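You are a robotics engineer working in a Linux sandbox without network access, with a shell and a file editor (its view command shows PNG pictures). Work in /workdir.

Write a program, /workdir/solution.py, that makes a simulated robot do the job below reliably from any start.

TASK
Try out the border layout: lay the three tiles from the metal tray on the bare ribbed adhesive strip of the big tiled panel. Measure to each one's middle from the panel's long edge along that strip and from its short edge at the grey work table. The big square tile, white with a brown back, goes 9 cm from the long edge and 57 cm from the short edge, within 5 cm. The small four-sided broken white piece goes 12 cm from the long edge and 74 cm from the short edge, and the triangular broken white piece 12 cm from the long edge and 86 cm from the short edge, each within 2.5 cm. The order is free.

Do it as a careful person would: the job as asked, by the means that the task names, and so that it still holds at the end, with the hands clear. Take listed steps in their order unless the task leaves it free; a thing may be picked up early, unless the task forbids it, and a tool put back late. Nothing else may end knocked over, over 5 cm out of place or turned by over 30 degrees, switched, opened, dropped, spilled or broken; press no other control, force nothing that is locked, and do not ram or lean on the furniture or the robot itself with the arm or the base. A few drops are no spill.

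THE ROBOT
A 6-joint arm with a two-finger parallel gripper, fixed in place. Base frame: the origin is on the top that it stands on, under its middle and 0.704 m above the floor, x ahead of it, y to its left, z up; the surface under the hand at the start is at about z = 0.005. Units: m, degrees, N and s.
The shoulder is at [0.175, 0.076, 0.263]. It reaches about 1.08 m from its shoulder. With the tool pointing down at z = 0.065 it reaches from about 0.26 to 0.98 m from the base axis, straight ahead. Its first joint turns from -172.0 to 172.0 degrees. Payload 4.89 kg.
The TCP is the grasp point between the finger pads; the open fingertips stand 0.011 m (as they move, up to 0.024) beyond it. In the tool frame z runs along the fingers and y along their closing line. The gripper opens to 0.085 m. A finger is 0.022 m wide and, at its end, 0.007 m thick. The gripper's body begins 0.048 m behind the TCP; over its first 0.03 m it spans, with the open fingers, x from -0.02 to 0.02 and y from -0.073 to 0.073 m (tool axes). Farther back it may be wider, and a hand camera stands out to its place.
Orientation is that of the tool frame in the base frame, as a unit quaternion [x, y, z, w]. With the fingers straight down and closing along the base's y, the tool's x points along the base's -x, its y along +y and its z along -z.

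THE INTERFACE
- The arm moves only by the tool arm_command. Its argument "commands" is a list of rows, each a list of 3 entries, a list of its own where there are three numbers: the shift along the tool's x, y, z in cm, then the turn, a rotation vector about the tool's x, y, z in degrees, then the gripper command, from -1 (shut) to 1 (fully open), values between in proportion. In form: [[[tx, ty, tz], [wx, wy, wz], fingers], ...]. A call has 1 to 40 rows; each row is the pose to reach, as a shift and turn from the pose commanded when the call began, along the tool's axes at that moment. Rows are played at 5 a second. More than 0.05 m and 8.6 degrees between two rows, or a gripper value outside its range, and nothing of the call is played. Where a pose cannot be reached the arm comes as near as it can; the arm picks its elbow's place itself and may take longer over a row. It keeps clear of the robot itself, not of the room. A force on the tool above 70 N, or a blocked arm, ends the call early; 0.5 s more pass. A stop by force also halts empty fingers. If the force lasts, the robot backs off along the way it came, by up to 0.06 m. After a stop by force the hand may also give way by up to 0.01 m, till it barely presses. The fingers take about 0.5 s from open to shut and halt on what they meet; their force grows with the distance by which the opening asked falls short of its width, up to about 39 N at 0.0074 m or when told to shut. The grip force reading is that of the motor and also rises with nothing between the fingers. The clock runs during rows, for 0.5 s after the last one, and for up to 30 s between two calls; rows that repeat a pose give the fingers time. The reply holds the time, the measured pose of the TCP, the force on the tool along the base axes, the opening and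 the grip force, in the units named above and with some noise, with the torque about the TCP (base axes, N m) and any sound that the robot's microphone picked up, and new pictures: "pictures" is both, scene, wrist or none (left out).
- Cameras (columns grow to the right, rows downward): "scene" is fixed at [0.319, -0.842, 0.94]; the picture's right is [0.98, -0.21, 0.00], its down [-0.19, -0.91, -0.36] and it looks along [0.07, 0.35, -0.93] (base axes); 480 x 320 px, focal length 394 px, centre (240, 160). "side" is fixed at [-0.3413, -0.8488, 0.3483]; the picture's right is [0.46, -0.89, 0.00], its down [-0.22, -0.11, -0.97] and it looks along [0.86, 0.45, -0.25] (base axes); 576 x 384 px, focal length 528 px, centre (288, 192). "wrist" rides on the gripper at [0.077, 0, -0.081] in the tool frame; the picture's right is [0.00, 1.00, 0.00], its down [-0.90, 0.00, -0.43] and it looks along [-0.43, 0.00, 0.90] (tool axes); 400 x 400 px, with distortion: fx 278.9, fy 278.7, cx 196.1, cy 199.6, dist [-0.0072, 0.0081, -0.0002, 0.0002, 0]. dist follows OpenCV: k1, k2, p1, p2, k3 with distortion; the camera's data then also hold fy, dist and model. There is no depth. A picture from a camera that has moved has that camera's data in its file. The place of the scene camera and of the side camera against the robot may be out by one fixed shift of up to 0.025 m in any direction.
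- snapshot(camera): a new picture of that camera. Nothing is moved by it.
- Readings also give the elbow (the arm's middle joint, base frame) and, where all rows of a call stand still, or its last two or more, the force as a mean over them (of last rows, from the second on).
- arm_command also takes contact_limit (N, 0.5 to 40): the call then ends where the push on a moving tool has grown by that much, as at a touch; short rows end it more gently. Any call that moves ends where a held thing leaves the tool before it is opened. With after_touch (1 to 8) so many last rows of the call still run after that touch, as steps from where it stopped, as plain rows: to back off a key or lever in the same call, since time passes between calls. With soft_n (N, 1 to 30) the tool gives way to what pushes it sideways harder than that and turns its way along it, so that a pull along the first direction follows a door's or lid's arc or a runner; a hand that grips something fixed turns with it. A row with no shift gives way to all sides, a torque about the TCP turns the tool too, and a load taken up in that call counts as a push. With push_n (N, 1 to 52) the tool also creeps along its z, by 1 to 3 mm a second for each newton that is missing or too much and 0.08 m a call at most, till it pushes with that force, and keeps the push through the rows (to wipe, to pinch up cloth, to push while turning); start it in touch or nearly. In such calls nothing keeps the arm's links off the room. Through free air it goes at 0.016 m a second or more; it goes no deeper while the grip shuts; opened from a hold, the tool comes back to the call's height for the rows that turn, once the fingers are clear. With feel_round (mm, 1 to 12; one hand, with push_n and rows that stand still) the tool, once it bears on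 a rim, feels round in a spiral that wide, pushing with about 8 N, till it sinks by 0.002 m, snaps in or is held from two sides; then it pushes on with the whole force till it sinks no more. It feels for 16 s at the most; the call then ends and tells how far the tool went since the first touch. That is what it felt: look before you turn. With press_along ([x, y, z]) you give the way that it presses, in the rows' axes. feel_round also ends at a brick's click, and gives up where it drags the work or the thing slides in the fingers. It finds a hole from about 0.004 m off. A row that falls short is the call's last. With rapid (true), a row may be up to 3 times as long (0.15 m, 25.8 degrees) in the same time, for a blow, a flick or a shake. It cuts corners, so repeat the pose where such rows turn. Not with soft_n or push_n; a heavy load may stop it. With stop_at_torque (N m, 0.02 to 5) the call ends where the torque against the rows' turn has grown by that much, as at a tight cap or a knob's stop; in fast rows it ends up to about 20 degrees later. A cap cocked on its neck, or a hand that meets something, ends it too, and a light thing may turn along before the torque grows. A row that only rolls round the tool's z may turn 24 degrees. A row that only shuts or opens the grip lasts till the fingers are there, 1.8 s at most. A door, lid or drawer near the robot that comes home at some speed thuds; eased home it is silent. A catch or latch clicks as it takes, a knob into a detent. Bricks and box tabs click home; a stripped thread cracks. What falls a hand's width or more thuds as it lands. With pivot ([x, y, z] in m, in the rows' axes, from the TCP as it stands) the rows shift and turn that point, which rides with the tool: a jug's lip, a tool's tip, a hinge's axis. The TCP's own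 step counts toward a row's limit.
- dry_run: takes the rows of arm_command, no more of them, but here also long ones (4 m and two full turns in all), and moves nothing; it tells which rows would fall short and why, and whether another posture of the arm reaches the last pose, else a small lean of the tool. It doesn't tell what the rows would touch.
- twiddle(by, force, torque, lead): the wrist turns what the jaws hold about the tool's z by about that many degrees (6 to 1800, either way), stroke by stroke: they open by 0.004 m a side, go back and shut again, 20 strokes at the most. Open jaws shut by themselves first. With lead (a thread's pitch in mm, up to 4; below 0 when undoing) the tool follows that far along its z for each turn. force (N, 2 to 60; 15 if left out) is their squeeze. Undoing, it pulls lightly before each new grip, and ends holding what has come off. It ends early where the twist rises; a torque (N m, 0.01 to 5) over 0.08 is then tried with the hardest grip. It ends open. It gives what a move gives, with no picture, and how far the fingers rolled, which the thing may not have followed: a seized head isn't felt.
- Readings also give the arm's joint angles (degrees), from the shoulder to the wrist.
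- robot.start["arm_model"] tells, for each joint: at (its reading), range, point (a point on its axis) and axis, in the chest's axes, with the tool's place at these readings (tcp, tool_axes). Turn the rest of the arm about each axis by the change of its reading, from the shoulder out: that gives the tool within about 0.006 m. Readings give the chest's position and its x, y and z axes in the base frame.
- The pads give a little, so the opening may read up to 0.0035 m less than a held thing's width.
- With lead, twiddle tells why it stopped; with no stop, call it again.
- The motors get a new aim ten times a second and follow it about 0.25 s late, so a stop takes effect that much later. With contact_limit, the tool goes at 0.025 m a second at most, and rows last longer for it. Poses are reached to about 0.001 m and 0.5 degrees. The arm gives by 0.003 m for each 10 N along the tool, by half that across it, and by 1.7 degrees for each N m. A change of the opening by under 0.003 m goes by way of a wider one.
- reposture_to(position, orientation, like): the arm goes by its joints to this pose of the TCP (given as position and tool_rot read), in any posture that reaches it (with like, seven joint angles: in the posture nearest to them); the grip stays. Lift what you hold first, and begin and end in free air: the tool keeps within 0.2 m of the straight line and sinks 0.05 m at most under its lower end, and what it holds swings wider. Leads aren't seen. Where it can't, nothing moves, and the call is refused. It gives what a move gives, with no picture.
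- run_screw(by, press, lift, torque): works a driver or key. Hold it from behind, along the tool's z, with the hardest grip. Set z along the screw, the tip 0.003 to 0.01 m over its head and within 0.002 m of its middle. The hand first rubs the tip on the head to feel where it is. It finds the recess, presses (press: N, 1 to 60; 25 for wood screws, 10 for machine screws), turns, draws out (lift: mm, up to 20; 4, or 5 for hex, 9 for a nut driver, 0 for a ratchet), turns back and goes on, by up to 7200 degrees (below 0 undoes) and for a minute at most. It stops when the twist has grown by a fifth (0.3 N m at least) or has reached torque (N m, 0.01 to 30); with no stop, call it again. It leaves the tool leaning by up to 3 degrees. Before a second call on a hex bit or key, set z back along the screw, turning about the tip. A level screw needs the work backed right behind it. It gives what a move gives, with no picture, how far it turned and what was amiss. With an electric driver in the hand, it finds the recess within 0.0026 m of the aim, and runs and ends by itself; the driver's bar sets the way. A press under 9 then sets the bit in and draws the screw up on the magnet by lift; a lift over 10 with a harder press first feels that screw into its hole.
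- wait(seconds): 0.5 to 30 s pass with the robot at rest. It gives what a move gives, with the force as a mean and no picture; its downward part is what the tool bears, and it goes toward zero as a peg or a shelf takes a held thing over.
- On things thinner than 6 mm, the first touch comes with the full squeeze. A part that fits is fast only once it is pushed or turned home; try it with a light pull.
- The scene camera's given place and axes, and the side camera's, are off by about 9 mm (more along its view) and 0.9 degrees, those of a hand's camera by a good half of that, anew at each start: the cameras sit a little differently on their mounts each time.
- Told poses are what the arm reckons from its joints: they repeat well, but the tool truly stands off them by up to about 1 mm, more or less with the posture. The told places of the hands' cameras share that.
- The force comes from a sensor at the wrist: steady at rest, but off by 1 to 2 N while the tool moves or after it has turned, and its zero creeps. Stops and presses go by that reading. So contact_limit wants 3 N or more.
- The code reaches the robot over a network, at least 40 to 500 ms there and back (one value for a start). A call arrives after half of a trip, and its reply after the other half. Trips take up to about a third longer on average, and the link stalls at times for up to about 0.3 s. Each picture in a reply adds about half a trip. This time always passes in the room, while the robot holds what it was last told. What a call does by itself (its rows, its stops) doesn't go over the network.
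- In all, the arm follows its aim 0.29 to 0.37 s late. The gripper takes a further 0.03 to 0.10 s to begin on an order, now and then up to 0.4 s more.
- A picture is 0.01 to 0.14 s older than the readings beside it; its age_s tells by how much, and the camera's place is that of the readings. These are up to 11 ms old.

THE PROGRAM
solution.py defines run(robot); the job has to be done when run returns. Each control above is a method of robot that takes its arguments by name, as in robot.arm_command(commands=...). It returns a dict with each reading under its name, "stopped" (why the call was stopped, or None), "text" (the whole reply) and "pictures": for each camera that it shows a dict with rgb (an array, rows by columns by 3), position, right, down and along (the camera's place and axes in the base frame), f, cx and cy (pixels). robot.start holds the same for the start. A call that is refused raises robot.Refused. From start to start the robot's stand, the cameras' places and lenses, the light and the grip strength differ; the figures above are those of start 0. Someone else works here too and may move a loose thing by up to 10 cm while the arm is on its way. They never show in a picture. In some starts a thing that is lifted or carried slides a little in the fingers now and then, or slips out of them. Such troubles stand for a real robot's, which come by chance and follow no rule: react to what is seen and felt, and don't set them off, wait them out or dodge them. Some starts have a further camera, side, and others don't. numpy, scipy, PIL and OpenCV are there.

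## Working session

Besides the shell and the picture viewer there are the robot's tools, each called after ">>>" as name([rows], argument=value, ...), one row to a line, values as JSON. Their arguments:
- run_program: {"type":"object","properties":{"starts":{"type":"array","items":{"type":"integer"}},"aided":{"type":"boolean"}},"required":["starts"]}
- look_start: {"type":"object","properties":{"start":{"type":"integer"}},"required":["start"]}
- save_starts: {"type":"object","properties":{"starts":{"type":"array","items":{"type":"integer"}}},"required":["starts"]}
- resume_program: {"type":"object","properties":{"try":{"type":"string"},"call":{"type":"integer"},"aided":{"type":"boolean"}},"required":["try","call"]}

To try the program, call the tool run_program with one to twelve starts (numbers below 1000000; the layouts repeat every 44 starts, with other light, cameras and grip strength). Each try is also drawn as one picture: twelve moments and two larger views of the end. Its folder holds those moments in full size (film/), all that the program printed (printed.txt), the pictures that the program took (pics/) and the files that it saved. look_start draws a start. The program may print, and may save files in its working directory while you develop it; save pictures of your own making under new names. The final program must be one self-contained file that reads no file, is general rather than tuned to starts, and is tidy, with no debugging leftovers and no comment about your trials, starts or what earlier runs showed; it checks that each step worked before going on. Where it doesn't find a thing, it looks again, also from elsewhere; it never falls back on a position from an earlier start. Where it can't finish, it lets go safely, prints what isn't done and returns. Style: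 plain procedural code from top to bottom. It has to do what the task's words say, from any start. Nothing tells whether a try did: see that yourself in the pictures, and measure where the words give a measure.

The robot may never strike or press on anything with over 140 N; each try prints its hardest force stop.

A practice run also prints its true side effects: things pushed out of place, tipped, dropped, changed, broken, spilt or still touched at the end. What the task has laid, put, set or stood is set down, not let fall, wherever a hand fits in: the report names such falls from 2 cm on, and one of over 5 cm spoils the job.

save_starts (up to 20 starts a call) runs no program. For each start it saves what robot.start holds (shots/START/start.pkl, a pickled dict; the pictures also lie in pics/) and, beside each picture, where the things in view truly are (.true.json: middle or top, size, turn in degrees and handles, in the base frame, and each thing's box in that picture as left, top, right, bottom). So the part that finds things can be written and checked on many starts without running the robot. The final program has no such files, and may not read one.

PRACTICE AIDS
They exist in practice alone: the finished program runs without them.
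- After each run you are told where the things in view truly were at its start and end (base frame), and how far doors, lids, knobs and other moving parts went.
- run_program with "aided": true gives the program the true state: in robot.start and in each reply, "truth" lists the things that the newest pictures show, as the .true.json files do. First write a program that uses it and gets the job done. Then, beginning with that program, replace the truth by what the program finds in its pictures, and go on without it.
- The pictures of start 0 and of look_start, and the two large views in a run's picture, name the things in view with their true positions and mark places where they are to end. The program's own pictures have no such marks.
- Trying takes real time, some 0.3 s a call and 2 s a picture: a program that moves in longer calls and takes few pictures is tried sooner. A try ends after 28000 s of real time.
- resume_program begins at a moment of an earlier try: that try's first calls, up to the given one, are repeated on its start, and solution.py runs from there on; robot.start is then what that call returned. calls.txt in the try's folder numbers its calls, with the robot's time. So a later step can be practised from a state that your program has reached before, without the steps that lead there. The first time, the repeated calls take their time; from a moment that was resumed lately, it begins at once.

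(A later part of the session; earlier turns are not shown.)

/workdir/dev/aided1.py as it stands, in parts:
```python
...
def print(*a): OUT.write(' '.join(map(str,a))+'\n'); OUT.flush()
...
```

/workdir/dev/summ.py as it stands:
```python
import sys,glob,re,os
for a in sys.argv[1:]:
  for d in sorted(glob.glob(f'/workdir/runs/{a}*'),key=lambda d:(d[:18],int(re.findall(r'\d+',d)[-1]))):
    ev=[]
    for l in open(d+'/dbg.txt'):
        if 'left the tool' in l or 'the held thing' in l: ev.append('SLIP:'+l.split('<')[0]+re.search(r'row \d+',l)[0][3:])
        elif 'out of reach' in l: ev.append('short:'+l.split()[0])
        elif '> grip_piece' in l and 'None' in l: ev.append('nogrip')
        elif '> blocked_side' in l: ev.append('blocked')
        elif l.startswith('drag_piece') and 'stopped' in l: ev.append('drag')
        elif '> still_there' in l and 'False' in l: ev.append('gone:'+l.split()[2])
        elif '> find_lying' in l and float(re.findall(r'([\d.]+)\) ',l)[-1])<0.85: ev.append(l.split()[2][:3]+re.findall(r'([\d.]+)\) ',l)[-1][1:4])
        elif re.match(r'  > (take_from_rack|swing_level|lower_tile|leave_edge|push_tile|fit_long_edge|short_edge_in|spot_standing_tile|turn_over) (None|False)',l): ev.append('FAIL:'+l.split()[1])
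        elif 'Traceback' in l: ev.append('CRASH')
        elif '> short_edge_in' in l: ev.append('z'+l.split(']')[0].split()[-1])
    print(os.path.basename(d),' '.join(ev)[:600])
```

>>> run_program(starts=[220,221,222,223,224,225,226,227,228,229,230,231])

```text
start 220: the program ran to its end; ended at 259 s after 122 calls; force stops 0; side effects: none; picture: runs/021_start220/film.png
truly, at the start (base frame, m): square white tile middle [0.58, -0.675, 0.124], turned -99.0 degrees; third border spot on the panel top [0.286, -0.506, 0.005], turned -180.0 degrees; broken tile piece middle [0.587, -0.545, 0.02], turned 180.0 degrees; tiled panel middle [1.023, -1.172, -0.007], turned -180.0 degrees; broken tile piece middle [0.495, -0.533, 0.02], turned 180.0 degrees; white tile middle [0.541, -0.506, 0.008], turned -180.0 degrees; white tile middle [0.541, -0.709, 0.008], turned 180.0 degrees; side tray middle [0.58, -0.65, 0.04], turned -90.0 degrees; tile behind the corner tile middle [0.541, -0.304, 0.008], turned -180.0 degrees
truly, at the end (base frame, m): square white tile middle [0.264, -0.512, 0.008], turned 179.0 degrees; third border spot on the panel top [0.286, -0.506, 0.005], turned -180.0 degrees; broken tile piece middle [0.294, -0.803, 0.008], turned 180.0 degrees; tiled panel middle [1.023, -1.172, -0.007], turned -180.0 degrees; broken tile piece middle [0.295, -0.683, 0.008], turned 177.0 degrees; white tile middle [0.541, -0.506, 0.008], turned -180.0 degrees; white tile middle [0.541, -0.709, 0.008], turned 180.0 degrees
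The four-sided piece slipped out of the fingers; looking for it again.

start 221: the program ran to its end; ended at 287 s after 143 calls; force stops 0; side effects: none; picture: runs/021_start221/film.png
truly, at the start (base frame, m): square white tile middle [0.53, -0.775, 0.124], turned -99.0 degrees; third border spot on the panel top [0.236, -0.606, 0.005], turned 180.0 degrees; broken tile piece middle [0.537, -0.645, 0.02], turned 180.0 degrees; tiled panel middle [0.972, -1.272, -0.007], turned 180.0 degrees; broken tile piece middle [0.445, -0.633, 0.02], turned 180.0 degrees
truly, at the end (base frame, m): square white tile middle [0.212, -0.612, 0.008], turned 179.0 degrees; third border spot on the panel top [0.236, -0.606, 0.005], turned 180.0 degrees; broken tile piece middle [0.245, -0.903, 0.008], turned -180.0 degrees; tiled panel middle [0.972, -1.272, -0.007], turned 180.0 degrees; broken tile piece middle [0.243, -0.783, 0.008], turned -174.0 degrees; white tile middle [0.491, -0.607, 0.008], turned 180.0 degrees; white tile middle [0.491, -0.809, 0.008], turned 180.0 degrees
The four-sided piece slipped out of the fingers; looking for it again.

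start 222: the program ran to its end; ended at 280 s after 125 calls; force stops 0; side effects: none; picture: runs/021_start222/film.png
truly, at the start (base frame, m): square white tile middle [0.53, -0.725, 0.124], turned -99.0 degrees; third border spot on the panel top [0.236, -0.556, 0.005], turned 180.0 degrees; broken tile piece middle [0.537, -0.595, 0.02], turned 180.0 degrees; tiled panel middle [0.972, -1.222, -0.007], turned 180.0 degrees; broken tile piece middle [0.445, -0.583, 0.02], turned 180.0 degrees
truly, at the end (base frame, m): square white tile middle [0.213, -0.562, 0.008], turned -180.0 degrees; third border spot on the panel top [0.236, -0.556, 0.005], turned 180.0 degrees; broken tile piece middle [0.245, -0.854, 0.008], turned 180.0 degrees; tiled panel middle [0.972, -1.222, -0.007], turned 180.0 degrees; broken tile piece middle [0.245, -0.733, 0.008], turned -179.0 degrees; white tile middle [0.491, -0.557, 0.008], turned -180.0 degrees
The four-sided piece slipped out of the fingers; looking for it again.

start 223: the program ran to its end; ended at 233 s after 104 calls; force stops 0; side effects: none; picture: runs/021_start223/film.png
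truly, at the start (base frame, m): square white tile middle [0.58, -0.675, 0.124], turned -99.0 degrees; third border spot on the panel top [0.286, -0.506, 0.005], turned -180.0 degrees; broken tile piece middle [0.587, -0.545, 0.02], turned 180.0 degrees; tiled panel middle [1.023, -1.172, -0.007], turned -180.0 degrees; broken tile piece middle [0.495, -0.533, 0.02], turned 180.0 degrees; tile behind the corner tile middle [0.541, -0.304, 0.008], turned -180.0 degrees; white tile middle [0.541, -0.506, 0.008], turned -180.0 degrees; front right corner tile middle [0.541, -0.102, 0.008], turned -180.0 degrees
truly, at the end (base frame, m): square white tile middle [0.264, -0.51, 0.008], turned 180.0 degrees; third border spot on the panel top [0.286, -0.506, 0.005], turned -180.0 degrees; broken tile piece middle [0.295, -0.802, 0.008], turned 180.0 degrees; tiled panel middle [1.023, -1.172, -0.007], turned -180.0 degrees; broken tile piece middle [0.295, -0.682, 0.008], turned -180.0 degrees; white tile middle [0.541, -0.506, 0.008], turned -180.0 degrees; white tile middle [0.541, -0.709, 0.008], turned 180.0 degrees

start 224: the program ran to its end; ended at 221 s after 108 calls; force stops 0; side effects: none; picture: runs/021_start224/film.png
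truly, at the start (base frame, m): square white tile middle [0.53, -0.775, 0.124], turned -99.0 degrees; third border spot on the panel top [0.236, -0.606, 0.005], turned -180.0 degrees; broken tile piece middle [0.537, -0.645, 0.02], turned 180.0 degrees; tiled panel middle [0.973, -1.272, -0.007], turned -180.0 degrees; broken tile piece middle [0.445, -0.633, 0.02], turned 180.0 degrees; front right corner tile middle [0.491, -0.202, 0.008], turned -180.0 degrees; tile behind the corner tile middle [0.491, -0.404, 0.008], turned -180.0 degrees; tiling sponge middle [0.425, 0.07, 0.023]
truly, at the end (base frame, m): square white tile middle [0.214, -0.611, 0.008], turned -180.0 degrees; third border spot on the panel top [0.236, -0.606, 0.005], turned -180.0 degrees; broken tile piece middle [0.246, -0.903, 0.008], turned 180.0 degrees; tiled panel middle [0.973, -1.272, -0.007], turned -180.0 degrees; broken tile piece middle [0.245, -0.783, 0.008], turned -180.0 degrees; white tile middle [0.491, -0.606, 0.008], turned -180.0 degrees; white tile middle [0.491, -0.809, 0.008], turned 180.0 degrees

start 225: the program ran to its end; ended at 303 s after 140 calls; force stops 0; side effects: none; picture: runs/021_start225/film.png
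truly, at the start (base frame, m): square white tile middle [0.53, -0.725, 0.124], turned -99.0 degrees; third border spot on the panel top [0.236, -0.556, 0.005], turned -180.0 degrees; broken tile piece middle [0.537, -0.595, 0.02], turned 180.0 degrees; tiled panel middle [0.973, -1.222, -0.007], turned -180.0 degrees; broken tile piece middle [0.445, -0.583, 0.02], turned 180.0 degrees; white tile middle [0.491, -0.556, 0.008], turned -180.0 degrees; tile behind the corner tile middle [0.491, -0.354, 0.008], turned -180.0 degrees; side tray middle [0.53, -0.7, 0.04], turned -90.0 degrees; white tile middle [0.491, -0.759, 0.008], turned 180.0 degrees
truly, at the end (base frame, m): square white tile middle [0.214, -0.562, 0.008], turned 180.0 degrees; third border spot on the panel top [0.236, -0.556, 0.005], turned -180.0 degrees; broken tile piece middle [0.244, -0.853, 0.008], turned -172.0 degrees; tiled panel middle [0.973, -1.222, -0.007], turned -180.0 degrees; broken tile piece middle [0.244, -0.733, 0.008], turned 179.0 degrees; white tile middle [0.491, -0.556, 0.008], turned -180.0 degrees
The triangular piece slipped out of the fingers; looking for it again.

start 226: the program ran to its end; ended at 255 s after 122 calls; force stops 0; side effects: none; picture: runs/021_start226/film.png
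truly, at the start (base frame, m): square white tile middle [0.58, -0.675, 0.124], turned -99.0 degrees; third border spot on the panel top [0.286, -0.506, 0.005], turned -180.0 degrees; broken tile piece middle [0.587, -0.545, 0.02], turned 180.0 degrees; tiled panel middle [1.023, -1.172, -0.007], turned -180.0 degrees; broken tile piece middle [0.495, -0.533, 0.02], turned 180.0 degrees; front right corner tile middle [0.541, -0.102, 0.008], turned -180.0 degrees; tile behind the corner tile middle [0.541, -0.304, 0.008], turned -180.0 degrees; tiling sponge middle [0.475, 0.17, 0.023]; tile left of the corner tile middle [0.844, -0.101, 0.008], turned 180.0 degrees
truly, at the end (base frame, m): square white tile middle [0.263, -0.511, 0.008], turned 180.0 degrees; third border spot on the panel top [0.286, -0.506, 0.005], turned -180.0 degrees; broken tile piece middle [0.296, -0.803, 0.008], turned -180.0 degrees; tiled panel middle [1.023, -1.172, -0.007], turned -180.0 degrees; broken tile piece middle [0.294, -0.682, 0.008], turned 180.0 degrees; white tile middle [0.541, -0.506, 0.008], turned -180.0 degrees; white tile middle [0.541, -0.709, 0.008], turned 180.0 degrees

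start 227: the program ran to its end; ended at 218 s after 108 calls; force stops 0; side effects: none; picture: runs/021_start227/film.png
truly, at the start (base frame, m): square white tile middle [0.53, -0.775, 0.124], turned -99.0 degrees; third border spot on the panel top [0.236, -0.606, 0.005], turned -180.0 degrees; broken tile piece middle [0.537, -0.645, 0.02], turned 180.0 degrees; tiled panel middle [0.973, -1.272, -0.007], turned -180.0 degrees; broken tile piece middle [0.445, -0.633, 0.02], turned 180.0 degrees; tile behind the corner tile middle [0.491, -0.404, 0.008], turned -180.0 degrees; front right corner tile middle [0.491, -0.202, 0.008], turned -180.0 degrees; white tile middle [0.491, -0.606, 0.008], turned -180.0 degrees
truly, at the end (base frame, m): square white tile middle [0.214, -0.612, 0.008], turned -180.0 degrees; third border spot on the panel top [0.236, -0.606, 0.005], turned -180.0 degrees; broken tile piece middle [0.244, -0.903, 0.008], turned 180.0 degrees; tiled panel middle [0.973, -1.272, -0.007], turned -180.0 degrees; broken tile piece middle [0.245, -0.782, 0.008], turned 180.0 degrees; white tile middle [0.491, -0.606, 0.008], turned -180.0 degrees; white tile middle [0.491, -0.809, 0.008], turned 180.0 degrees

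start 228: the program ran to its end; ended at 245 s after 105 calls; force stops 0; side effects: none; picture: runs/021_start228/film.png
truly, at the start (base frame, m): square white tile middle [0.53, -0.725, 0.124], turned -99.0 degrees; third border spot on the panel top [0.236, -0.556, 0.005], turned -180.0 degrees; broken tile piece middle [0.537, -0.595, 0.02], turned 180.0 degrees; tiled panel middle [0.973, -1.222, -0.007], turned -180.0 degrees; broken tile piece middle [0.445, -0.583, 0.02], turned 180.0 degrees; tile behind the corner tile middle [0.491, -0.354, 0.008], turned -180.0 degrees; front right corner tile middle [0.491, -0.152, 0.008], turned -180.0 degrees; white tile middle [0.491, -0.556, 0.008], turned -180.0 degrees
truly, at the end (base frame, m): square white tile middle [0.214, -0.563, 0.008], turned 180.0 degrees; third border spot on the panel top [0.236, -0.556, 0.005], turned -180.0 degrees; broken tile piece middle [0.244, -0.853, 0.008], turned 180.0 degrees; tiled panel middle [0.973, -1.222, -0.007], turned -180.0 degrees; broken tile piece middle [0.244, -0.733, 0.008], turned 180.0 degrees; white tile middle [0.491, -0.556, 0.008], turned -180.0 degrees; white tile middle [0.491, -0.759, 0.008], turned 180.0 degrees

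start 229: the program ran to its end; ended at 237 s after 104 calls; force stops 0; side effects: none; picture: runs/021_start229/film.png
truly, at the start (base frame, m): square white tile middle [0.58, -0.675, 0.124], turned -99.0 degrees; third border spot on the panel top [0.286, -0.506, 0.005], turned -180.0 degrees; broken tile piece middle [0.587, -0.545, 0.02], turned 180.0 degrees; tiled panel middle [1.023, -1.172, -0.007], turned -180.0 degrees; broken tile piece middle [0.495, -0.533, 0.02], turned 180.0 degrees; tile behind the corner tile middle [0.541, -0.304, 0.008], turned -180.0 degrees; white tile middle [0.541, -0.506, 0.008], turned -180.0 degrees; front right corner tile middle [0.541, -0.102, 0.008], turned -180.0 degrees
truly, at the end (base frame, m): square white tile middle [0.264, -0.514, 0.008], turned 180.0 degrees; third border spot on the panel top [0.286, -0.506, 0.005], turned -180.0 degrees; broken tile piece middle [0.295, -0.804, 0.008], turned 180.0 degrees; tiled panel middle [1.023, -1.172, -0.007], turned -180.0 degrees; broken tile piece middle [0.295, -0.683, 0.008], turned 180.0 degrees; white tile middle [0.541, -0.506, 0.008], turned -180.0 degrees; white tile middle [0.541, -0.709, 0.008], turned 180.0 degrees

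start 230: the program ran to its end; ended at 218 s after 108 calls; force stops 0; side effects: none; picture: runs/021_start230/film.png
truly, at the start (base frame, m): square white tile middle [0.53, -0.775, 0.124], turned -99.0 degrees; third border spot on the panel top [0.236, -0.606, 0.005], turned -180.0 degrees; broken tile piece middle [0.537, -0.645, 0.02], turned 180.0 degrees; tiled panel middle [0.973, -1.272, -0.007], turned -180.0 degrees; broken tile piece middle [0.445, -0.633, 0.02], turned 180.0 degrees
truly, at the end (base frame, m): square white tile middle [0.214, -0.612, 0.008], turned 180.0 degrees; third border spot on the panel top [0.236, -0.606, 0.005], turned -180.0 degrees; broken tile piece middle [0.246, -0.903, 0.008], turned 180.0 degrees; tiled panel middle [0.973, -1.272, -0.007], turned -180.0 degrees; broken tile piece middle [0.245, -0.782, 0.008], turned 180.0 degrees; white tile middle [0.491, -0.606, 0.008], turned -180.0 degrees

start 231: the program ran to its end; ended at 223 s after 105 calls; force stops 0; side effects: none; picture: runs/021_start231/film.png
truly, at the start (base frame, m): square white tile middle [0.53, -0.725, 0.124], turned -99.0 degrees; third border spot on the panel top [0.236, -0.556, 0.005], turned -180.0 degrees; broken tile piece middle [0.537, -0.595, 0.02], turned 180.0 degrees; tiled panel middle [0.973, -1.222, -0.007], turned -180.0 degrees; broken tile piece middle [0.445, -0.583, 0.02], turned 180.0 degrees
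truly, at the end (base frame, m): square white tile middle [0.214, -0.561, 0.008], turned -180.0 degrees; third border spot on the panel top [0.236, -0.556, 0.005], turned -180.0 degrees; broken tile piece middle [0.246, -0.854, 0.008], turned -180.0 degrees; tiled panel middle [0.973, -1.222, -0.007], turned -180.0 degrees; broken tile piece middle [0.244, -0.733, 0.008], turned 179.0 degrees; white tile middle [0.491, -0.556, 0.008], turned -180.0 degrees; white tile middle [0.491, -0.759, 0.008], turned 180.0 degrees
```

```bash
cd /workdir/dev; python3 summ.py 021
```

```text
021_start220 z0.0002 SLIP:lay_piece 8
021_start221 z0.0002 blocked gone:four-sided nogrip SLIP:lay_piece 5
021_start222 short:view_from<measure_long_edge z-0.0001 SLIP:lay_piece 8
021_start223 z-0.0001
021_start224 z0.0024
021_start225 z0.0008 blocked gone:four-sided nogrip SLIP:lay_piece 14
021_start226 z0.0002 blocked gone:triangular nogrip
021_start227 z0.0001
021_start228 z0.0004
021_start229 z0.0003
021_start230 z0.0007
021_start231 z0.001
```

```bash
cd /workdir/runs; head -8 021_start222/dbg.txt | cut -c1-300; python3 - <<'EOF'
import glob,re
for d in sorted(glob.glob('/workdir/runs/02[01]_*')):
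    t=open(d+'/dbg.txt').read()
    z=float(re.findall(r'short_edge_in \[(.*?)\]',t)[-1].split()[2])+0.0044
    out=[]
    for n in ('square tile','four-sided piece','triangular piece'):
        m=re.findall(r'find_lying %s \(\(\[(.*?)\],R\[x.*? z(.*?)\]\),(.*?)\)'%n,t)[-1]
        out.append('%5.1f %4s %.2f'%((float(m[0].split()[2])-z-0.0038)*1000,m[1],float(m[2])))
    print(d[-12:],'%.4f'%z,' | '.join(out))
EOF
```

```text
view_from<measure_long_edge 2.0 [-0.1134, -0.7309, 0.3181] F [-0.3, 0.0, -0.6] T [0.01, -0.06, 0.02] open 0.0851 0.0 [-114, 36, 0, 61, 97, 90, -114]  [('out of reach, approached ', "row 2 (row 2: the arm would meet the robot's body; short by 0.016 m and 0.0 degrees)")] pic0
view_from<measure_long_edge 5.8 [0.0136, -0.6201, 0.2591] F [-0.1, -0.3, -0.2] T [0.05, -0.03, 0.01] open 0.0851 0.0 [-107, 20, 0, 94, 114, 90, -107]   pic1
view_from<measure_long_edge 9.0 [0.2182, -0.6195, 0.2589] F [-0.5, 0.3, -0.6] T [-0.05, -0.08, 0.0] open 0.0851 0.1 [-88, 23, 0, 90, 113, 90, -88]   pic2
view_from<measure_long_edge 13.7 [0.1453, -0.6966, 0.2589] F [-1.8, -5.1, 2.5] T [0.81, -0.23, -0.08] open 0.0851 0.1 [-94, 31, 0, 78, 109, 90, -5]   pic3
view_from<measure_long_edge 18.0 [0.0689, -0.6333, 0.2596] F [-3.0, -7.8, 3.7] T [1.24, -0.4, -0.11] open 0.0851 0.0 [-101, 22, 0, 92, 114, 90, 68]   pic4
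  > fit_long_edge (([ 0.1237 -0.6234 -0.0001],[1.     0.0024 0.    ]),[-0.0023 -0.0045 -0.0012 -0.166   0.4716  0.1949]) 0.2s
view_from<measure_panel 25.4 [0.3202, -0.1289, 0.254] F [0.0, -0.2, -0.1] T [0.04, -0.02, 0.01] open 0.0851 0.1 [-54, -30, 0, 140, 110, 90, -54]   pic5
  > short_edge_in [ 0.1222  0.0064 -0.0001] 0.0s
020_start200 0.0055   0.1  0.0 0.93 |   0.1  0.0 0.98 |   0.2  0.0 0.95
020_start201 0.0038   1.1  0.0 0.93 |   1.4  0.0 0.96 |   1.3  0.0 0.95
020_start202 0.0042   0.7  0.0 0.93 |   0.5  0.0 0.99 |   0.5  0.0 0.95
020_start203 0.0033   1.1  0.0 0.93 |   1.3  0.0 0.98 |   1.4  0.0 0.95
020_start204 0.0046  -0.5  0.0 0.92 |  -0.4  0.0 1.00 |   0.1  0.0 0.95
020_start205 0.0054  -0.7  0.0 0.94 |  -1.0  0.0 0.99 |  -1.1  0.0 0.95
020_start206 0.0056  -0.8  0.0 0.92 |  -0.6  0.0 0.96 |  -0.1  0.0 0.95
020_start207 0.0050  -0.7  0.0 0.93 |  -0.1  0.0 0.98 |   0.3  0.0 0.95
020_start208 0.0051  -1.1  0.0 0.93 |  -0.8  0.0 0.99 |  -0.5  0.0 0.95
020_start209 0.0058  -0.6  0.0 0.94 |   0.1  0.0 1.00 |   0.3  0.0 0.95
020_start210 0.0046  -0.4  0.0 0.93 |   0.2  0.0 1.00 |   0.4  0.0 0.95
020_start211 0.0046  -0.1  0.0 0.93 |   0.4  0.0 0.99 |   0.5  0.0 0.95
021_start220 0.0046  -0.4  0.0 0.93 |   0.2  0.0 0.95 |  -0.1  0.0 0.95
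021_start221 0.0046  -0.9  0.0 0.92 |  -0.4  0.0 1.00 |  -0.2  0.0 0.95
021_start222 0.0043   0.2  0.0 0.93 |   0.9  0.0 0.98 |   0.7  0.0 0.95
021_start223 0.0043   0.1  0.0 0.93 |   0.7  0.0 0.98 |   0.6  0.0 0.95
021_start224 0.0068  -1.5  0.0 0.94 |  -1.1  0.0 1.00 |  -1.0  0.0 0.96
021_start225 0.0052  -1.0  0.0 0.93 |  -0.9  0.0 0.95 |  -1.2  0.0 0.99
021_start226 0.0046  -0.6  0.0 0.93 |  -0.2  0.0 0.98 |  -0.2  0.0 0.95
021_start227 0.0045   0.1  0.0 0.93 |   0.6  0.0 0.99 |   0.9  0.0 0.95
021_start228 0.0048  -0.3  0.0 0.93 |  -0.3  0.0 0.99 |  -0.4  0.0 0.95
021_start229 0.0047  -0.6  0.0 0.93 |  -0.3  0.0 1.00 |  -0.1  0.0 0.95
021_start230 0.0051  -0.1  0.0 0.93 |  -0.2  0.0 0.97 |   0.3  0.0 0.95
021_start231 0.0054  -0.8  0.0 0.93 |  -1.0  0.0 1.00 |  -1.0  0.0 0.95
```

>>> run_program(starts=[1000,1001,1002,1003,1004,1005,1006,1007,1008,1009,1010,1011])

```text
start 1000: the program ran to its end; ended at 219 s after 105 calls; force stops 0; side effects: none; picture: runs/022_start1000/film.png
truly, at the start (base frame, m): square white tile middle [0.53, -0.725, 0.124], turned -99.0 degrees; third border spot on the panel top [0.236, -0.556, 0.005], turned 180.0 degrees; broken tile piece middle [0.537, -0.595, 0.02], turned 180.0 degrees; tiled panel middle [0.972, -1.222, -0.007], turned 180.0 degrees; broken tile piece middle [0.445, -0.583, 0.02], turned 180.0 degrees; front right corner tile middle [0.491, -0.152, 0.008], turned -180.0 degrees; tile behind the corner tile middle [0.491, -0.354, 0.008], turned -180.0 degrees; tiling sponge middle [0.425, 0.12, 0.023]
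truly, at the end (base frame, m): square white tile middle [0.213, -0.564, 0.008], turned 180.0 degrees; third border spot on the panel top [0.236, -0.556, 0.005], turned 180.0 degrees; broken tile piece middle [0.244, -0.855, 0.008], turned -179.0 degrees; tiled panel middle [0.972, -1.222, -0.007], turned 180.0 degrees; broken tile piece middle [0.244, -0.733, 0.008], turned 180.0 degrees; white tile middle [0.491, -0.557, 0.008], turned 180.0 degrees

start 1001: the program ran to its end; ended at 256 s after 127 calls; force stops 0; side effects: none; picture: runs/022_start1001/film.png
truly, at the start (base frame, m): square white tile middle [0.53, -0.775, 0.124], turned -99.0 degrees; third border spot on the panel top [0.236, -0.606, 0.005], turned -180.0 degrees; broken tile piece middle [0.537, -0.645, 0.02], turned 180.0 degrees; tiled panel middle [0.973, -1.272, -0.007], turned -180.0 degrees; broken tile piece middle [0.445, -0.633, 0.02], turned 180.0 degrees; tile behind the corner tile middle [0.491, -0.404, 0.008], turned -180.0 degrees; white tile middle [0.491, -0.606, 0.008], turned -180.0 degrees; front right corner tile middle [0.491, -0.202, 0.008], turned -180.0 degrees; white tile middle [0.794, -0.404, 0.008], turned -180.0 degrees
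truly, at the end (base frame, m): square white tile middle [0.213, -0.613, 0.008], turned 180.0 degrees; third border spot on the panel top [0.236, -0.606, 0.005], turned -180.0 degrees; broken tile piece middle [0.244, -0.903, 0.008], turned -179.0 degrees; tiled panel middle [0.973, -1.272, -0.007], turned -180.0 degrees; broken tile piece middle [0.245, -0.783, 0.008], turned 180.0 degrees; white tile middle [0.491, -0.606, 0.008], turned -180.0 degrees; white tile middle [0.491, -0.809, 0.008], turned 180.0 degrees

start 1002: the program ran to its end; ended at 247 s after 109 calls; force stops 0; side effects: none; picture: runs/022_start1002/film.png
truly, at the start (base frame, m): square white tile middle [0.53, -0.725, 0.124], turned -99.0 degrees; third border spot on the panel top [0.236, -0.556, 0.005], turned -180.0 degrees; broken tile piece middle [0.537, -0.595, 0.02], turned 180.0 degrees; tiled panel middle [0.973, -1.222, -0.007], turned -180.0 degrees; broken tile piece middle [0.445, -0.583, 0.02], turned 180.0 degrees; front right corner tile middle [0.491, -0.152, 0.008], turned -180.0 degrees; tile behind the corner tile middle [0.491, -0.354, 0.008], turned -180.0 degrees; tiling sponge middle [0.425, 0.12, 0.023]; tile left of the corner tile middle [0.794, -0.151, 0.008], turned 180.0 degrees
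truly, at the end (base frame, m): square white tile middle [0.208, -0.562, 0.008], turned 180.0 degrees; third border spot on the panel top [0.236, -0.556, 0.005], turned -180.0 degrees; broken tile piece middle [0.246, -0.854, 0.008], turned 180.0 degrees; tiled panel middle [0.973, -1.222, -0.007], turned -180.0 degrees; broken tile piece middle [0.245, -0.734, 0.008], turned 179.0 degrees; white tile middle [0.491, -0.556, 0.008], turned -180.0 degrees; white tile middle [0.491, -0.759, 0.008], turned 180.0 degrees
The four-sided piece slipped out of the fingers; looking for it again.

start 1003: the program ran to its end; ended at 231 s after 108 calls; force stops 0; side effects: none; picture: runs/022_start1003/film.png
truly, at the start (base frame, m): square white tile middle [0.53, -0.775, 0.124], turned -99.0 degrees; third border spot on the panel top [0.236, -0.606, 0.005], turned -180.0 degrees; broken tile piece middle [0.537, -0.645, 0.02], turned 180.0 degrees; tiled panel middle [0.973, -1.272, -0.007], turned -180.0 degrees; broken tile piece middle [0.445, -0.633, 0.02], turned 180.0 degrees
truly, at the end (base frame, m): square white tile middle [0.215, -0.613, 0.008], turned 179.0 degrees; third border spot on the panel top [0.236, -0.606, 0.005], turned -180.0 degrees; broken tile piece middle [0.246, -0.903, 0.008], turned -180.0 degrees; tiled panel middle [0.973, -1.272, -0.007], turned -180.0 degrees; broken tile piece middle [0.245, -0.784, 0.008], turned -180.0 degrees; white tile middle [0.491, -0.606, 0.008], turned -180.0 degrees; white tile middle [0.491, -0.809, 0.008], turned 180.0 degrees

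start 1004: the program ran to its end; ended at 229 s after 105 calls; force stops 0; side effects: none; picture: runs/022_start1004/film.png
truly, at the start (base frame, m): square white tile middle [0.53, -0.725, 0.124], turned -99.0 degrees; third border spot on the panel top [0.236, -0.556, 0.005], turned -180.0 degrees; broken tile piece middle [0.537, -0.595, 0.02], turned 180.0 degrees; tiled panel middle [0.973, -1.222, -0.007], turned -180.0 degrees; broken tile piece middle [0.445, -0.583, 0.02], turned 180.0 degrees; tile behind the corner tile middle [0.491, -0.354, 0.008], turned -180.0 degrees; white tile middle [0.491, -0.556, 0.008], turned -180.0 degrees; front right corner tile middle [0.491, -0.152, 0.008], turned -180.0 degrees; white tile middle [0.794, -0.354, 0.008], turned -180.0 degrees
truly, at the end (base frame, m): square white tile middle [0.213, -0.561, 0.008], turned 179.0 degrees; third border spot on the panel top [0.236, -0.556, 0.005], turned -180.0 degrees; broken tile piece middle [0.244, -0.852, 0.008], turned 180.0 degrees; tiled panel middle [0.973, -1.222, -0.007], turned -180.0 degrees; broken tile piece middle [0.244, -0.732, 0.008], turned 180.0 degrees; white tile middle [0.491, -0.556, 0.008], turned -180.0 degrees; white tile middle [0.491, -0.759, 0.008], turned 180.0 degrees

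start 1005: the program ran to its end; ended at 268 s after 134 calls; force stops 0; side effects: none; picture: runs/022_start1005/film.png
truly, at the start (base frame, m): square white tile middle [0.53, -0.725, 0.124], turned -99.0 degrees; third border spot on the panel top [0.236, -0.556, 0.005], turned -180.0 degrees; broken tile piece middle [0.537, -0.595, 0.02], turned 180.0 degrees; tiled panel middle [0.973, -1.222, -0.007], turned -180.0 degrees; broken tile piece middle [0.445, -0.583, 0.02], turned 180.0 degrees; tile behind the corner tile middle [0.491, -0.354, 0.008], turned -180.0 degrees; front right corner tile middle [0.491, -0.152, 0.008], turned -180.0 degrees; white tile middle [0.491, -0.556, 0.008], turned -180.0 degrees; white tile middle [0.794, -0.354, 0.008], turned -180.0 degrees
truly, at the end (base frame, m): square white tile middle [0.212, -0.563, 0.008], turned 180.0 degrees; third border spot on the panel top [0.236, -0.556, 0.005], turned -180.0 degrees; broken tile piece middle [0.242, -0.853, 0.008], turned 179.0 degrees; tiled panel middle [0.973, -1.222, -0.007], turned -180.0 degrees; broken tile piece middle [0.244, -0.734, 0.008], turned 179.0 degrees; white tile middle [0.491, -0.556, 0.008], turned -180.0 degrees

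start 1006: the program ran to its end; ended at 360 s after 191 calls; force stops 0; side effects: none; picture: runs/022_start1006/film.png
truly, at the start (base frame, m): square white tile middle [0.53, -0.725, 0.124], turned -99.0 degrees; third border spot on the panel top [0.236, -0.556, 0.005], turned 180.0 degrees; broken tile piece middle [0.537, -0.595, 0.02], turned 180.0 degrees; tiled panel middle [0.972, -1.222, -0.007], turned 180.0 degrees; broken tile piece middle [0.445, -0.583, 0.02], turned 180.0 degrees
truly, at the end (base frame, m): square white tile middle [0.213, -0.563, 0.008], turned -180.0 degrees; third border spot on the panel top [0.236, -0.556, 0.005], turned 180.0 degrees; broken tile piece middle [0.244, -0.852, 0.008], turned -180.0 degrees; tiled panel middle [0.972, -1.222, -0.007], turned 180.0 degrees; broken tile piece middle [0.246, -0.733, 0.008], turned 180.0 degrees; white tile middle [0.491, -0.557, 0.008], turned 180.0 degrees; white tile middle [0.491, -0.759, 0.008], turned 180.0 degrees

start 1007: the program ran to its end; ended at 246 s after 105 calls; force stops 0; side effects: none; picture: runs/022_start1007/film.png
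truly, at the start (base frame, m): square white tile middle [0.53, -0.725, 0.124], turned -99.0 degrees; third border spot on the panel top [0.236, -0.556, 0.005], turned -180.0 degrees; broken tile piece middle [0.537, -0.595, 0.02], turned 180.0 degrees; tiled panel middle [0.973, -1.222, -0.007], turned -180.0 degrees; broken tile piece middle [0.445, -0.583, 0.02], turned 180.0 degrees
truly, at the end (base frame, m): square white tile middle [0.214, -0.563, 0.008], turned -180.0 degrees; third border spot on the panel top [0.236, -0.556, 0.005], turned -180.0 degrees; broken tile piece middle [0.244, -0.853, 0.008], turned 180.0 degrees; tiled panel middle [0.973, -1.222, -0.007], turned -180.0 degrees; broken tile piece middle [0.244, -0.733, 0.008], turned 179.0 degrees; white tile middle [0.491, -0.556, 0.008], turned -180.0 degrees

start 1008: the program ran to its end; ended at 291 s after 126 calls; force stops 0; side effects: none; picture: runs/022_start1008/film.png
truly, at the start (base frame, m): square white tile middle [0.53, -0.725, 0.124], turned -99.0 degrees; third border spot on the panel top [0.236, -0.556, 0.005], turned -180.0 degrees; broken tile piece middle [0.537, -0.595, 0.02], turned 180.0 degrees; tiled panel middle [0.973, -1.222, -0.007], turned -180.0 degrees; broken tile piece middle [0.445, -0.583, 0.02], turned 180.0 degrees; tile behind the corner tile middle [0.491, -0.354, 0.008], turned -180.0 degrees; front right corner tile middle [0.491, -0.152, 0.008], turned -180.0 degrees; white tile middle [0.491, -0.556, 0.008], turned -180.0 degrees
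truly, at the end (base frame, m): square white tile middle [0.214, -0.563, 0.008], turned -180.0 degrees; third border spot on the panel top [0.236, -0.556, 0.005], turned -180.0 degrees; broken tile piece middle [0.245, -0.854, 0.008], turned 180.0 degrees; tiled panel middle [0.973, -1.222, -0.007], turned -180.0 degrees; broken tile piece middle [0.247, -0.735, 0.008], turned -177.0 degrees; white tile middle [0.491, -0.556, 0.008], turned -180.0 degrees; white tile middle [0.491, -0.759, 0.008], turned 180.0 degrees

start 1009: the program ran to its end; ended at 242 s after 105 calls; force stops 0; side effects: none; picture: runs/022_start1009/film.png
truly, at the start (base frame, m): square white tile middle [0.53, -0.725, 0.124], turned -99.0 degrees; third border spot on the panel top [0.236, -0.556, 0.005], turned -180.0 degrees; broken tile piece middle [0.537, -0.595, 0.02], turned 180.0 degrees; tiled panel middle [0.973, -1.222, -0.007], turned -180.0 degrees; broken tile piece middle [0.445, -0.583, 0.02], turned 180.0 degrees; white tile middle [0.491, -0.556, 0.008], turned -180.0 degrees
truly, at the end (base frame, m): square white tile middle [0.213, -0.562, 0.008], turned -180.0 degrees; third border spot on the panel top [0.236, -0.556, 0.005], turned -180.0 degrees; broken tile piece middle [0.246, -0.852, 0.008], turned 180.0 degrees; tiled panel middle [0.973, -1.222, -0.007], turned -180.0 degrees; broken tile piece middle [0.245, -0.732, 0.008], turned -180.0 degrees; white tile middle [0.491, -0.556, 0.008], turned -180.0 degrees; white tile middle [0.491, -0.759, 0.008], turned 180.0 degrees

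start 1010: the program ran to its end; ended at 271 s after 124 calls; force stops 0; side effects: none; picture: runs/022_start1010/film.png
truly, at the start (base frame, m): square white tile middle [0.53, -0.725, 0.124], turned -99.0 degrees; third border spot on the panel top [0.236, -0.556, 0.005], turned -180.0 degrees; broken tile piece middle [0.537, -0.595, 0.02], turned 180.0 degrees; tiled panel middle [0.973, -1.222, -0.007], turned -180.0 degrees; broken tile piece middle [0.445, -0.583, 0.02], turned 180.0 degrees; tile behind the corner tile middle [0.491, -0.354, 0.008], turned -180.0 degrees; front right corner tile middle [0.491, -0.152, 0.008], turned -180.0 degrees; white tile middle [0.491, -0.556, 0.008], turned -180.0 degrees
truly, at the end (base frame, m): square white tile middle [0.214, -0.561, 0.008], turned -180.0 degrees; third border spot on the panel top [0.236, -0.556, 0.005], turned -180.0 degrees; broken tile piece middle [0.245, -0.852, 0.008], turned -180.0 degrees; tiled panel middle [0.973, -1.222, -0.007], turned -180.0 degrees; broken tile piece middle [0.245, -0.732, 0.008], turned -177.0 degrees; white tile middle [0.491, -0.556, 0.008], turned -180.0 degrees; white tile middle [0.491, -0.759, 0.008], turned 180.0 degrees
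The four-sided piece slipped out of the fingers; looking for it again.

start 1011: the program ran to its end; ended at 267 s after 123 calls; force stops 0; side effects: none; picture: runs/022_start1011/film.png
truly, at the start (base frame, m): square white tile middle [0.53, -0.725, 0.124], turned -99.0 degrees; third border spot on the panel top [0.236, -0.556, 0.005], turned -180.0 degrees; broken tile piece middle [0.537, -0.595, 0.02], turned 180.0 degrees; tiled panel middle [0.973, -1.222, -0.007], turned -180.0 degrees; broken tile piece middle [0.445, -0.583, 0.02], turned 180.0 degrees; tile behind the corner tile middle [0.491, -0.354, 0.008], turned -180.0 degrees; white tile middle [0.491, -0.556, 0.008], turned -180.0 degrees
truly, at the end (base frame, m): square white tile middle [0.213, -0.561, 0.008], turned -180.0 degrees; third border spot on the panel top [0.236, -0.556, 0.005], turned -180.0 degrees; broken tile piece middle [0.243, -0.853, 0.008], turned 180.0 degrees; tiled panel middle [0.973, -1.222, -0.007], turned -180.0 degrees; broken tile piece middle [0.245, -0.732, 0.008], turned 177.0 degrees; white tile middle [0.491, -0.556, 0.008], turned -180.0 degrees; white tile middle [0.491, -0.759, 0.008], turned 180.0 degrees
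```

>>> run_program(starts=[1012,1013,1014,1015,1016,1017,1018,1019,1020,1021,1022,1023])

```text
start 1012: the program ran to its end; ended at 234 s after 104 calls; force stops 0; side effects: none; picture: runs/023_start1012/film.png
truly, at the start (base frame, m): square white tile middle [0.58, -0.675, 0.124], turned -99.0 degrees; third border spot on the panel top [0.286, -0.506, 0.005], turned -180.0 degrees; broken tile piece middle [0.587, -0.545, 0.02], turned 180.0 degrees; tiled panel middle [1.023, -1.172, -0.007], turned -180.0 degrees; broken tile piece middle [0.495, -0.533, 0.02], turned 180.0 degrees
truly, at the end (base frame, m): square white tile middle [0.264, -0.511, 0.008], turned -180.0 degrees; third border spot on the panel top [0.286, -0.506, 0.005], turned -180.0 degrees; broken tile piece middle [0.293, -0.802, 0.008], turned 180.0 degrees; tiled panel middle [1.023, -1.172, -0.007], turned -180.0 degrees; broken tile piece middle [0.293, -0.682, 0.008], turned 180.0 degrees; white tile middle [0.541, -0.506, 0.008], turned -180.0 degrees; white tile middle [0.541, -0.709, 0.008], turned 180.0 degrees

start 1013: the program ran to its end; ended at 333 s after 176 calls; force stops 0; side effects: none; picture: runs/023_start1013/film.png
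truly, at the start (base frame, m): square white tile middle [0.53, -0.775, 0.124], turned -99.0 degrees; third border spot on the panel top [0.236, -0.606, 0.005], turned 180.0 degrees; broken tile piece middle [0.537, -0.645, 0.02], turned 180.0 degrees; tiled panel middle [0.972, -1.272, -0.007], turned 180.0 degrees; broken tile piece middle [0.445, -0.633, 0.02], turned 180.0 degrees
truly, at the end (base frame, m): square white tile middle [0.213, -0.611, 0.008], turned 180.0 degrees; third border spot on the panel top [0.236, -0.606, 0.005], turned 180.0 degrees; broken tile piece middle [0.243, -0.902, 0.008], turned 180.0 degrees; tiled panel middle [0.972, -1.272, -0.007], turned 180.0 degrees; broken tile piece middle [0.244, -0.782, 0.008], turned 180.0 degrees; white tile middle [0.491, -0.607, 0.008], turned 180.0 degrees; white tile middle [0.491, -0.809, 0.008], turned 180.0 degrees
The four-sided piece slipped out of the fingers; looking for it again.

start 1014: the program ran to its end; ended at 225 s after 105 calls; force stops 0; side effects: none; picture: runs/023_start1014/film.png
truly, at the start (base frame, m): square white tile middle [0.53, -0.725, 0.124], turned -99.0 degrees; third border spot on the panel top [0.236, -0.556, 0.005], turned -180.0 degrees; broken tile piece middle [0.537, -0.595, 0.02], turned 180.0 degrees; tiled panel middle [0.973, -1.222, -0.007], turned -180.0 degrees; broken tile piece middle [0.445, -0.583, 0.02], turned 180.0 degrees; tile behind the corner tile middle [0.491, -0.354, 0.008], turned -180.0 degrees; front right corner tile middle [0.491, -0.152, 0.008], turned -180.0 degrees; white tile middle [0.491, -0.556, 0.008], turned -180.0 degrees; white tile middle [0.794, -0.354, 0.008], turned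 -180.0 degrees; tile left of the corner tile middle [0.794, -0.151, 0.008], turned 180.0 degrees
truly, at the end (base frame, m): square white tile middle [0.214, -0.563, 0.008], turned 179.0 degrees; third border spot on the panel top [0.236, -0.556, 0.005], turned -180.0 degrees; broken tile piece middle [0.245, -0.853, 0.008], turned 180.0 degrees; tiled panel middle [0.973, -1.222, -0.007], turned -180.0 degrees; broken tile piece middle [0.244, -0.734, 0.008], turned 179.0 degrees; white tile middle [0.491, -0.556, 0.008], turned -180.0 degrees; white tile middle [0.491, -0.759, 0.008], turned 180.0 degrees

start 1015: the program ran to its end; ended at 284 s after 137 calls; force stops 0; side effects: none; picture: runs/023_start1015/film.png
truly, at the start (base frame, m): square white tile middle [0.58, -0.675, 0.124], turned -99.0 degrees; third border spot on the panel top [0.286, -0.506, 0.005], turned -180.0 degrees; broken tile piece middle [0.587, -0.545, 0.02], turned 180.0 degrees; tiled panel middle [1.023, -1.172, -0.007], turned -180.0 degrees; broken tile piece middle [0.495, -0.533, 0.02], turned 180.0 degrees; tile behind the corner tile middle [0.541, -0.304, 0.008], turned -180.0 degrees; front right corner tile middle [0.541, -0.102, 0.008], turned -180.0 degrees; white tile middle [0.541, -0.506, 0.008], turned -180.0 degrees; white tile middle [0.844, -0.304, 0.008], turned -180.0 degrees
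truly, at the end (base frame, m): square white tile middle [0.264, -0.511, 0.008], turned -180.0 degrees; third border spot on the panel top [0.286, -0.506, 0.005], turned -180.0 degrees; broken tile piece middle [0.295, -0.804, 0.008], turned 180.0 degrees; tiled panel middle [1.023, -1.172, -0.007], turned -180.0 degrees; broken tile piece middle [0.295, -0.684, 0.008], turned -180.0 degrees; white tile middle [0.541, -0.506, 0.008], turned -180.0 degrees; white tile middle [0.541, -0.709, 0.008], turned 180.0 degrees
The four-sided piece slipped out of the fingers; looking for it again.
The four-sided piece slipped out of the fingers; looking for it again.

start 1016: the program ran to its end; ended at 225 s after 109 calls; force stops 0; side effects: none; picture: runs/023_start1016/film.png
truly, at the start (base frame, m): square white tile middle [0.53, -0.775, 0.124], turned -99.0 degrees; third border spot on the panel top [0.236, -0.606, 0.005], turned -180.0 degrees; broken tile piece middle [0.537, -0.645, 0.02], turned 180.0 degrees; tiled panel middle [0.973, -1.272, -0.007], turned -180.0 degrees; broken tile piece middle [0.445, -0.633, 0.02], turned 180.0 degrees; tile behind the corner tile middle [0.491, -0.404, 0.008], turned -180.0 degrees; front right corner tile middle [0.491, -0.202, 0.008], turned -180.0 degrees; white tile middle [0.491, -0.606, 0.008], turned -180.0 degrees; white tile middle [0.794, -0.404, 0.008], turned -180.0 degrees
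truly, at the end (base frame, m): square white tile middle [0.214, -0.61, 0.008], turned -180.0 degrees; third border spot on the panel top [0.236, -0.606, 0.005], turned -180.0 degrees; broken tile piece middle [0.245, -0.902, 0.008], turned 180.0 degrees; tiled panel middle [0.973, -1.272, -0.007], turned -180.0 degrees; broken tile piece middle [0.245, -0.782, 0.008], turned 179.0 degrees; white tile middle [0.491, -0.606, 0.008], turned -180.0 degrees; white tile middle [0.491, -0.809, 0.008], turned 180.0 degrees

start 1017: the program ran to its end; ended at 305 s after 140 calls; force stops 0; side effects: none; picture: runs/023_start1017/film.png
truly, at the start (base frame, m): square white tile middle [0.53, -0.725, 0.124], turned -99.0 degrees; third border spot on the panel top [0.236, -0.556, 0.005], turned 180.0 degrees; broken tile piece middle [0.537, -0.595, 0.02], turned 180.0 degrees; tiled panel middle [0.972, -1.222, -0.007], turned 180.0 degrees; broken tile piece middle [0.445, -0.583, 0.02], turned 180.0 degrees; front right corner tile middle [0.491, -0.152, 0.008], turned -180.0 degrees; tile behind the corner tile middle [0.491, -0.354, 0.008], turned -180.0 degrees; tile left of the corner tile middle [0.794, -0.152, 0.008], turned 180.0 degrees; tiling sponge middle [0.425, 0.12, 0.023]; white tile middle [0.491, -0.557, 0.008], turned 180.0 degrees; white tile middle [0.794, -0.354, 0.008], turned 180.0 degrees
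truly, at the end (base frame, m): square white tile middle [0.215, -0.56, 0.008], turned -178.0 degrees; third border spot on the panel top [0.236, -0.556, 0.005], turned 180.0 degrees; broken tile piece middle [0.246, -0.853, 0.008], turned 179.0 degrees; tiled panel middle [0.972, -1.222, -0.007], turned 180.0 degrees; broken tile piece middle [0.245, -0.733, 0.008], turned -180.0 degrees; white tile middle [0.491, -0.557, 0.008], turned 180.0 degrees; white tile middle [0.491, -0.759, 0.008], turned 180.0 degrees
The square tile slipped out of the fingers on the way; looking for it again.
The triangular piece slipped out of the fingers; looking for it again.

start 1018: the program ran to its end; ended at 244 s after 122 calls; force stops 0; side effects: none; picture: runs/023_start1018/film.png
truly, at the start (base frame, m): square white tile middle [0.58, -0.675, 0.124], turned -99.0 degrees; third border spot on the panel top [0.286, -0.506, 0.005], turned -180.0 degrees; broken tile piece middle [0.587, -0.545, 0.02], turned 180.0 degrees; tiled panel middle [1.023, -1.172, -0.007], turned -180.0 degrees; broken tile piece middle [0.495, -0.533, 0.02], turned 180.0 degrees; tile behind the corner tile middle [0.541, -0.304, 0.008], turned -180.0 degrees; front right corner tile middle [0.541, -0.102, 0.008], turned -180.0 degrees; white tile middle [0.541, -0.506, 0.008], turned -180.0 degrees
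truly, at the end (base frame, m): square white tile middle [0.264, -0.514, 0.008], turned 180.0 degrees; third border spot on the panel top [0.286, -0.506, 0.005], turned -180.0 degrees; broken tile piece middle [0.294, -0.802, 0.008], turned 180.0 degrees; tiled panel middle [1.023, -1.172, -0.007], turned -180.0 degrees; broken tile piece middle [0.295, -0.683, 0.008], turned 179.0 degrees; white tile middle [0.541, -0.506, 0.008], turned -180.0 degrees; white tile middle [0.541, -0.709, 0.008], turned 180.0 degrees

start 1019: the program ran to its end; ended at 226 s after 108 calls; force stops 0; side effects: none; picture: runs/023_start1019/film.png
truly, at the start (base frame, m): square white tile middle [0.53, -0.775, 0.124], turned -99.0 degrees; third border spot on the panel top [0.236, -0.606, 0.005], turned -180.0 degrees; broken tile piece middle [0.537, -0.645, 0.02], turned 180.0 degrees; tiled panel middle [0.973, -1.272, -0.007], turned -180.0 degrees; broken tile piece middle [0.445, -0.633, 0.02], turned 180.0 degrees; tile behind the corner tile middle [0.491, -0.404, 0.008], turned -180.0 degrees; white tile middle [0.491, -0.606, 0.008], turned -180.0 degrees; front right corner tile middle [0.491, -0.202, 0.008], turned -180.0 degrees
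truly, at the end (base frame, m): square white tile middle [0.214, -0.61, 0.008], turned -180.0 degrees; third border spot on the panel top [0.236, -0.606, 0.005], turned -180.0 degrees; broken tile piece middle [0.245, -0.903, 0.008], turned 180.0 degrees; tiled panel middle [0.973, -1.272, -0.007], turned -180.0 degrees; broken tile piece middle [0.245, -0.783, 0.008], turned -180.0 degrees; white tile middle [0.491, -0.606, 0.008], turned -180.0 degrees; white tile middle [0.491, -0.809, 0.008], turned 180.0 degrees

start 1020: the program ran to its end; ended at 211 s after 105 calls; force stops 0; side effects: none; picture: runs/023_start1020/film.png
truly, at the start (base frame, m): square white tile middle [0.53, -0.725, 0.124], turned -99.0 degrees; third border spot on the panel top [0.236, -0.556, 0.005], turned -180.0 degrees; broken tile piece middle [0.537, -0.595, 0.02], turned 180.0 degrees; tiled panel middle [0.973, -1.222, -0.007], turned -180.0 degrees; broken tile piece middle [0.445, -0.583, 0.02], turned 180.0 degrees; white tile middle [0.491, -0.556, 0.008], turned -180.0 degrees; tile behind the corner tile middle [0.491, -0.354, 0.008], turned -180.0 degrees
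truly, at the end (base frame, m): square white tile middle [0.213, -0.562, 0.008], turned 180.0 degrees; third border spot on the panel top [0.236, -0.556, 0.005], turned -180.0 degrees; broken tile piece middle [0.244, -0.852, 0.008], turned 180.0 degrees; tiled panel middle [0.973, -1.222, -0.007], turned -180.0 degrees; broken tile piece middle [0.244, -0.733, 0.008], turned 180.0 degrees; white tile middle [0.491, -0.556, 0.008], turned -180.0 degrees; white tile middle [0.491, -0.759, 0.008], turned 180.0 degrees

start 1021: the program ran to its end; ended at 235 s after 105 calls; force stops 0; side effects: none; picture: runs/023_start1021/film.png
truly, at the start (base frame, m): square white tile middle [0.58, -0.675, 0.124], turned -99.0 degrees; third border spot on the panel top [0.286, -0.506, 0.005], turned -180.0 degrees; broken tile piece middle [0.587, -0.545, 0.02], turned 180.0 degrees; tiled panel middle [1.023, -1.172, -0.007], turned -180.0 degrees; broken tile piece middle [0.495, -0.533, 0.02], turned 180.0 degrees; tile behind the corner tile middle [0.541, -0.304, 0.008], turned -180.0 degrees; front right corner tile middle [0.541, -0.102, 0.008], turned -180.0 degrees; white tile middle [0.541, -0.506, 0.008], turned -180.0 degrees
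truly, at the end (base frame, m): square white tile middle [0.263, -0.513, 0.008], turned 180.0 degrees; third border spot on the panel top [0.286, -0.506, 0.005], turned -180.0 degrees; broken tile piece middle [0.294, -0.802, 0.008], turned 180.0 degrees; tiled panel middle [1.023, -1.172, -0.007], turned -180.0 degrees; broken tile piece middle [0.294, -0.682, 0.008], turned 180.0 degrees; white tile middle [0.541, -0.506, 0.008], turned -180.0 degrees; white tile middle [0.541, -0.709, 0.008], turned 180.0 degrees

start 1022: the program ran to its end; ended at 255 s after 125 calls; force stops 0; side effects: none; picture: runs/023_start1022/film.png
truly, at the start (base frame, m): square white tile middle [0.53, -0.775, 0.124], turned -99.0 degrees; third border spot on the panel top [0.236, -0.606, 0.005], turned -180.0 degrees; broken tile piece middle [0.537, -0.645, 0.02], turned 180.0 degrees; tiled panel middle [0.973, -1.272, -0.007], turned -180.0 degrees; broken tile piece middle [0.445, -0.633, 0.02], turned 180.0 degrees; white tile middle [0.491, -0.606, 0.008], turned -180.0 degrees
truly, at the end (base frame, m): square white tile middle [0.214, -0.613, 0.008], turned -180.0 degrees; third border spot on the panel top [0.236, -0.606, 0.005], turned -180.0 degrees; broken tile piece middle [0.243, -0.904, 0.008], turned -166.0 degrees; tiled panel middle [0.973, -1.272, -0.007], turned -180.0 degrees; broken tile piece middle [0.245, -0.782, 0.008], turned 180.0 degrees; white tile middle [0.491, -0.606, 0.008], turned -180.0 degrees; white tile middle [0.491, -0.809, 0.008], turned 180.0 degrees

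start 1023: the program ran to its end; ended at 228 s after 106 calls; force stops 0; side effects: none; picture: runs/023_start1023/film.png
truly, at the start (base frame, m): square white tile middle [0.53, -0.725, 0.124], turned -99.0 degrees; third border spot on the panel top [0.236, -0.556, 0.005], turned -180.0 degrees; broken tile piece middle [0.537, -0.595, 0.02], turned 180.0 degrees; tiled panel middle [0.973, -1.222, -0.007], turned -180.0 degrees; broken tile piece middle [0.445, -0.583, 0.02], turned 180.0 degrees; tile behind the corner tile middle [0.491, -0.354, 0.008], turned -180.0 degrees; white tile middle [0.491, -0.556, 0.008], turned -180.0 degrees; front right corner tile middle [0.491, -0.152, 0.008], turned -180.0 degrees
truly, at the end (base frame, m): square white tile middle [0.214, -0.562, 0.008], turned 180.0 degrees; third border spot on the panel top [0.236, -0.556, 0.005], turned -180.0 degrees; broken tile piece middle [0.246, -0.854, 0.008], turned 180.0 degrees; tiled panel middle [0.973, -1.222, -0.007], turned -180.0 degrees; broken tile piece middle [0.245, -0.733, 0.008], turned 180.0 degrees; white tile middle [0.491, -0.556, 0.008], turned -180.0 degrees
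```

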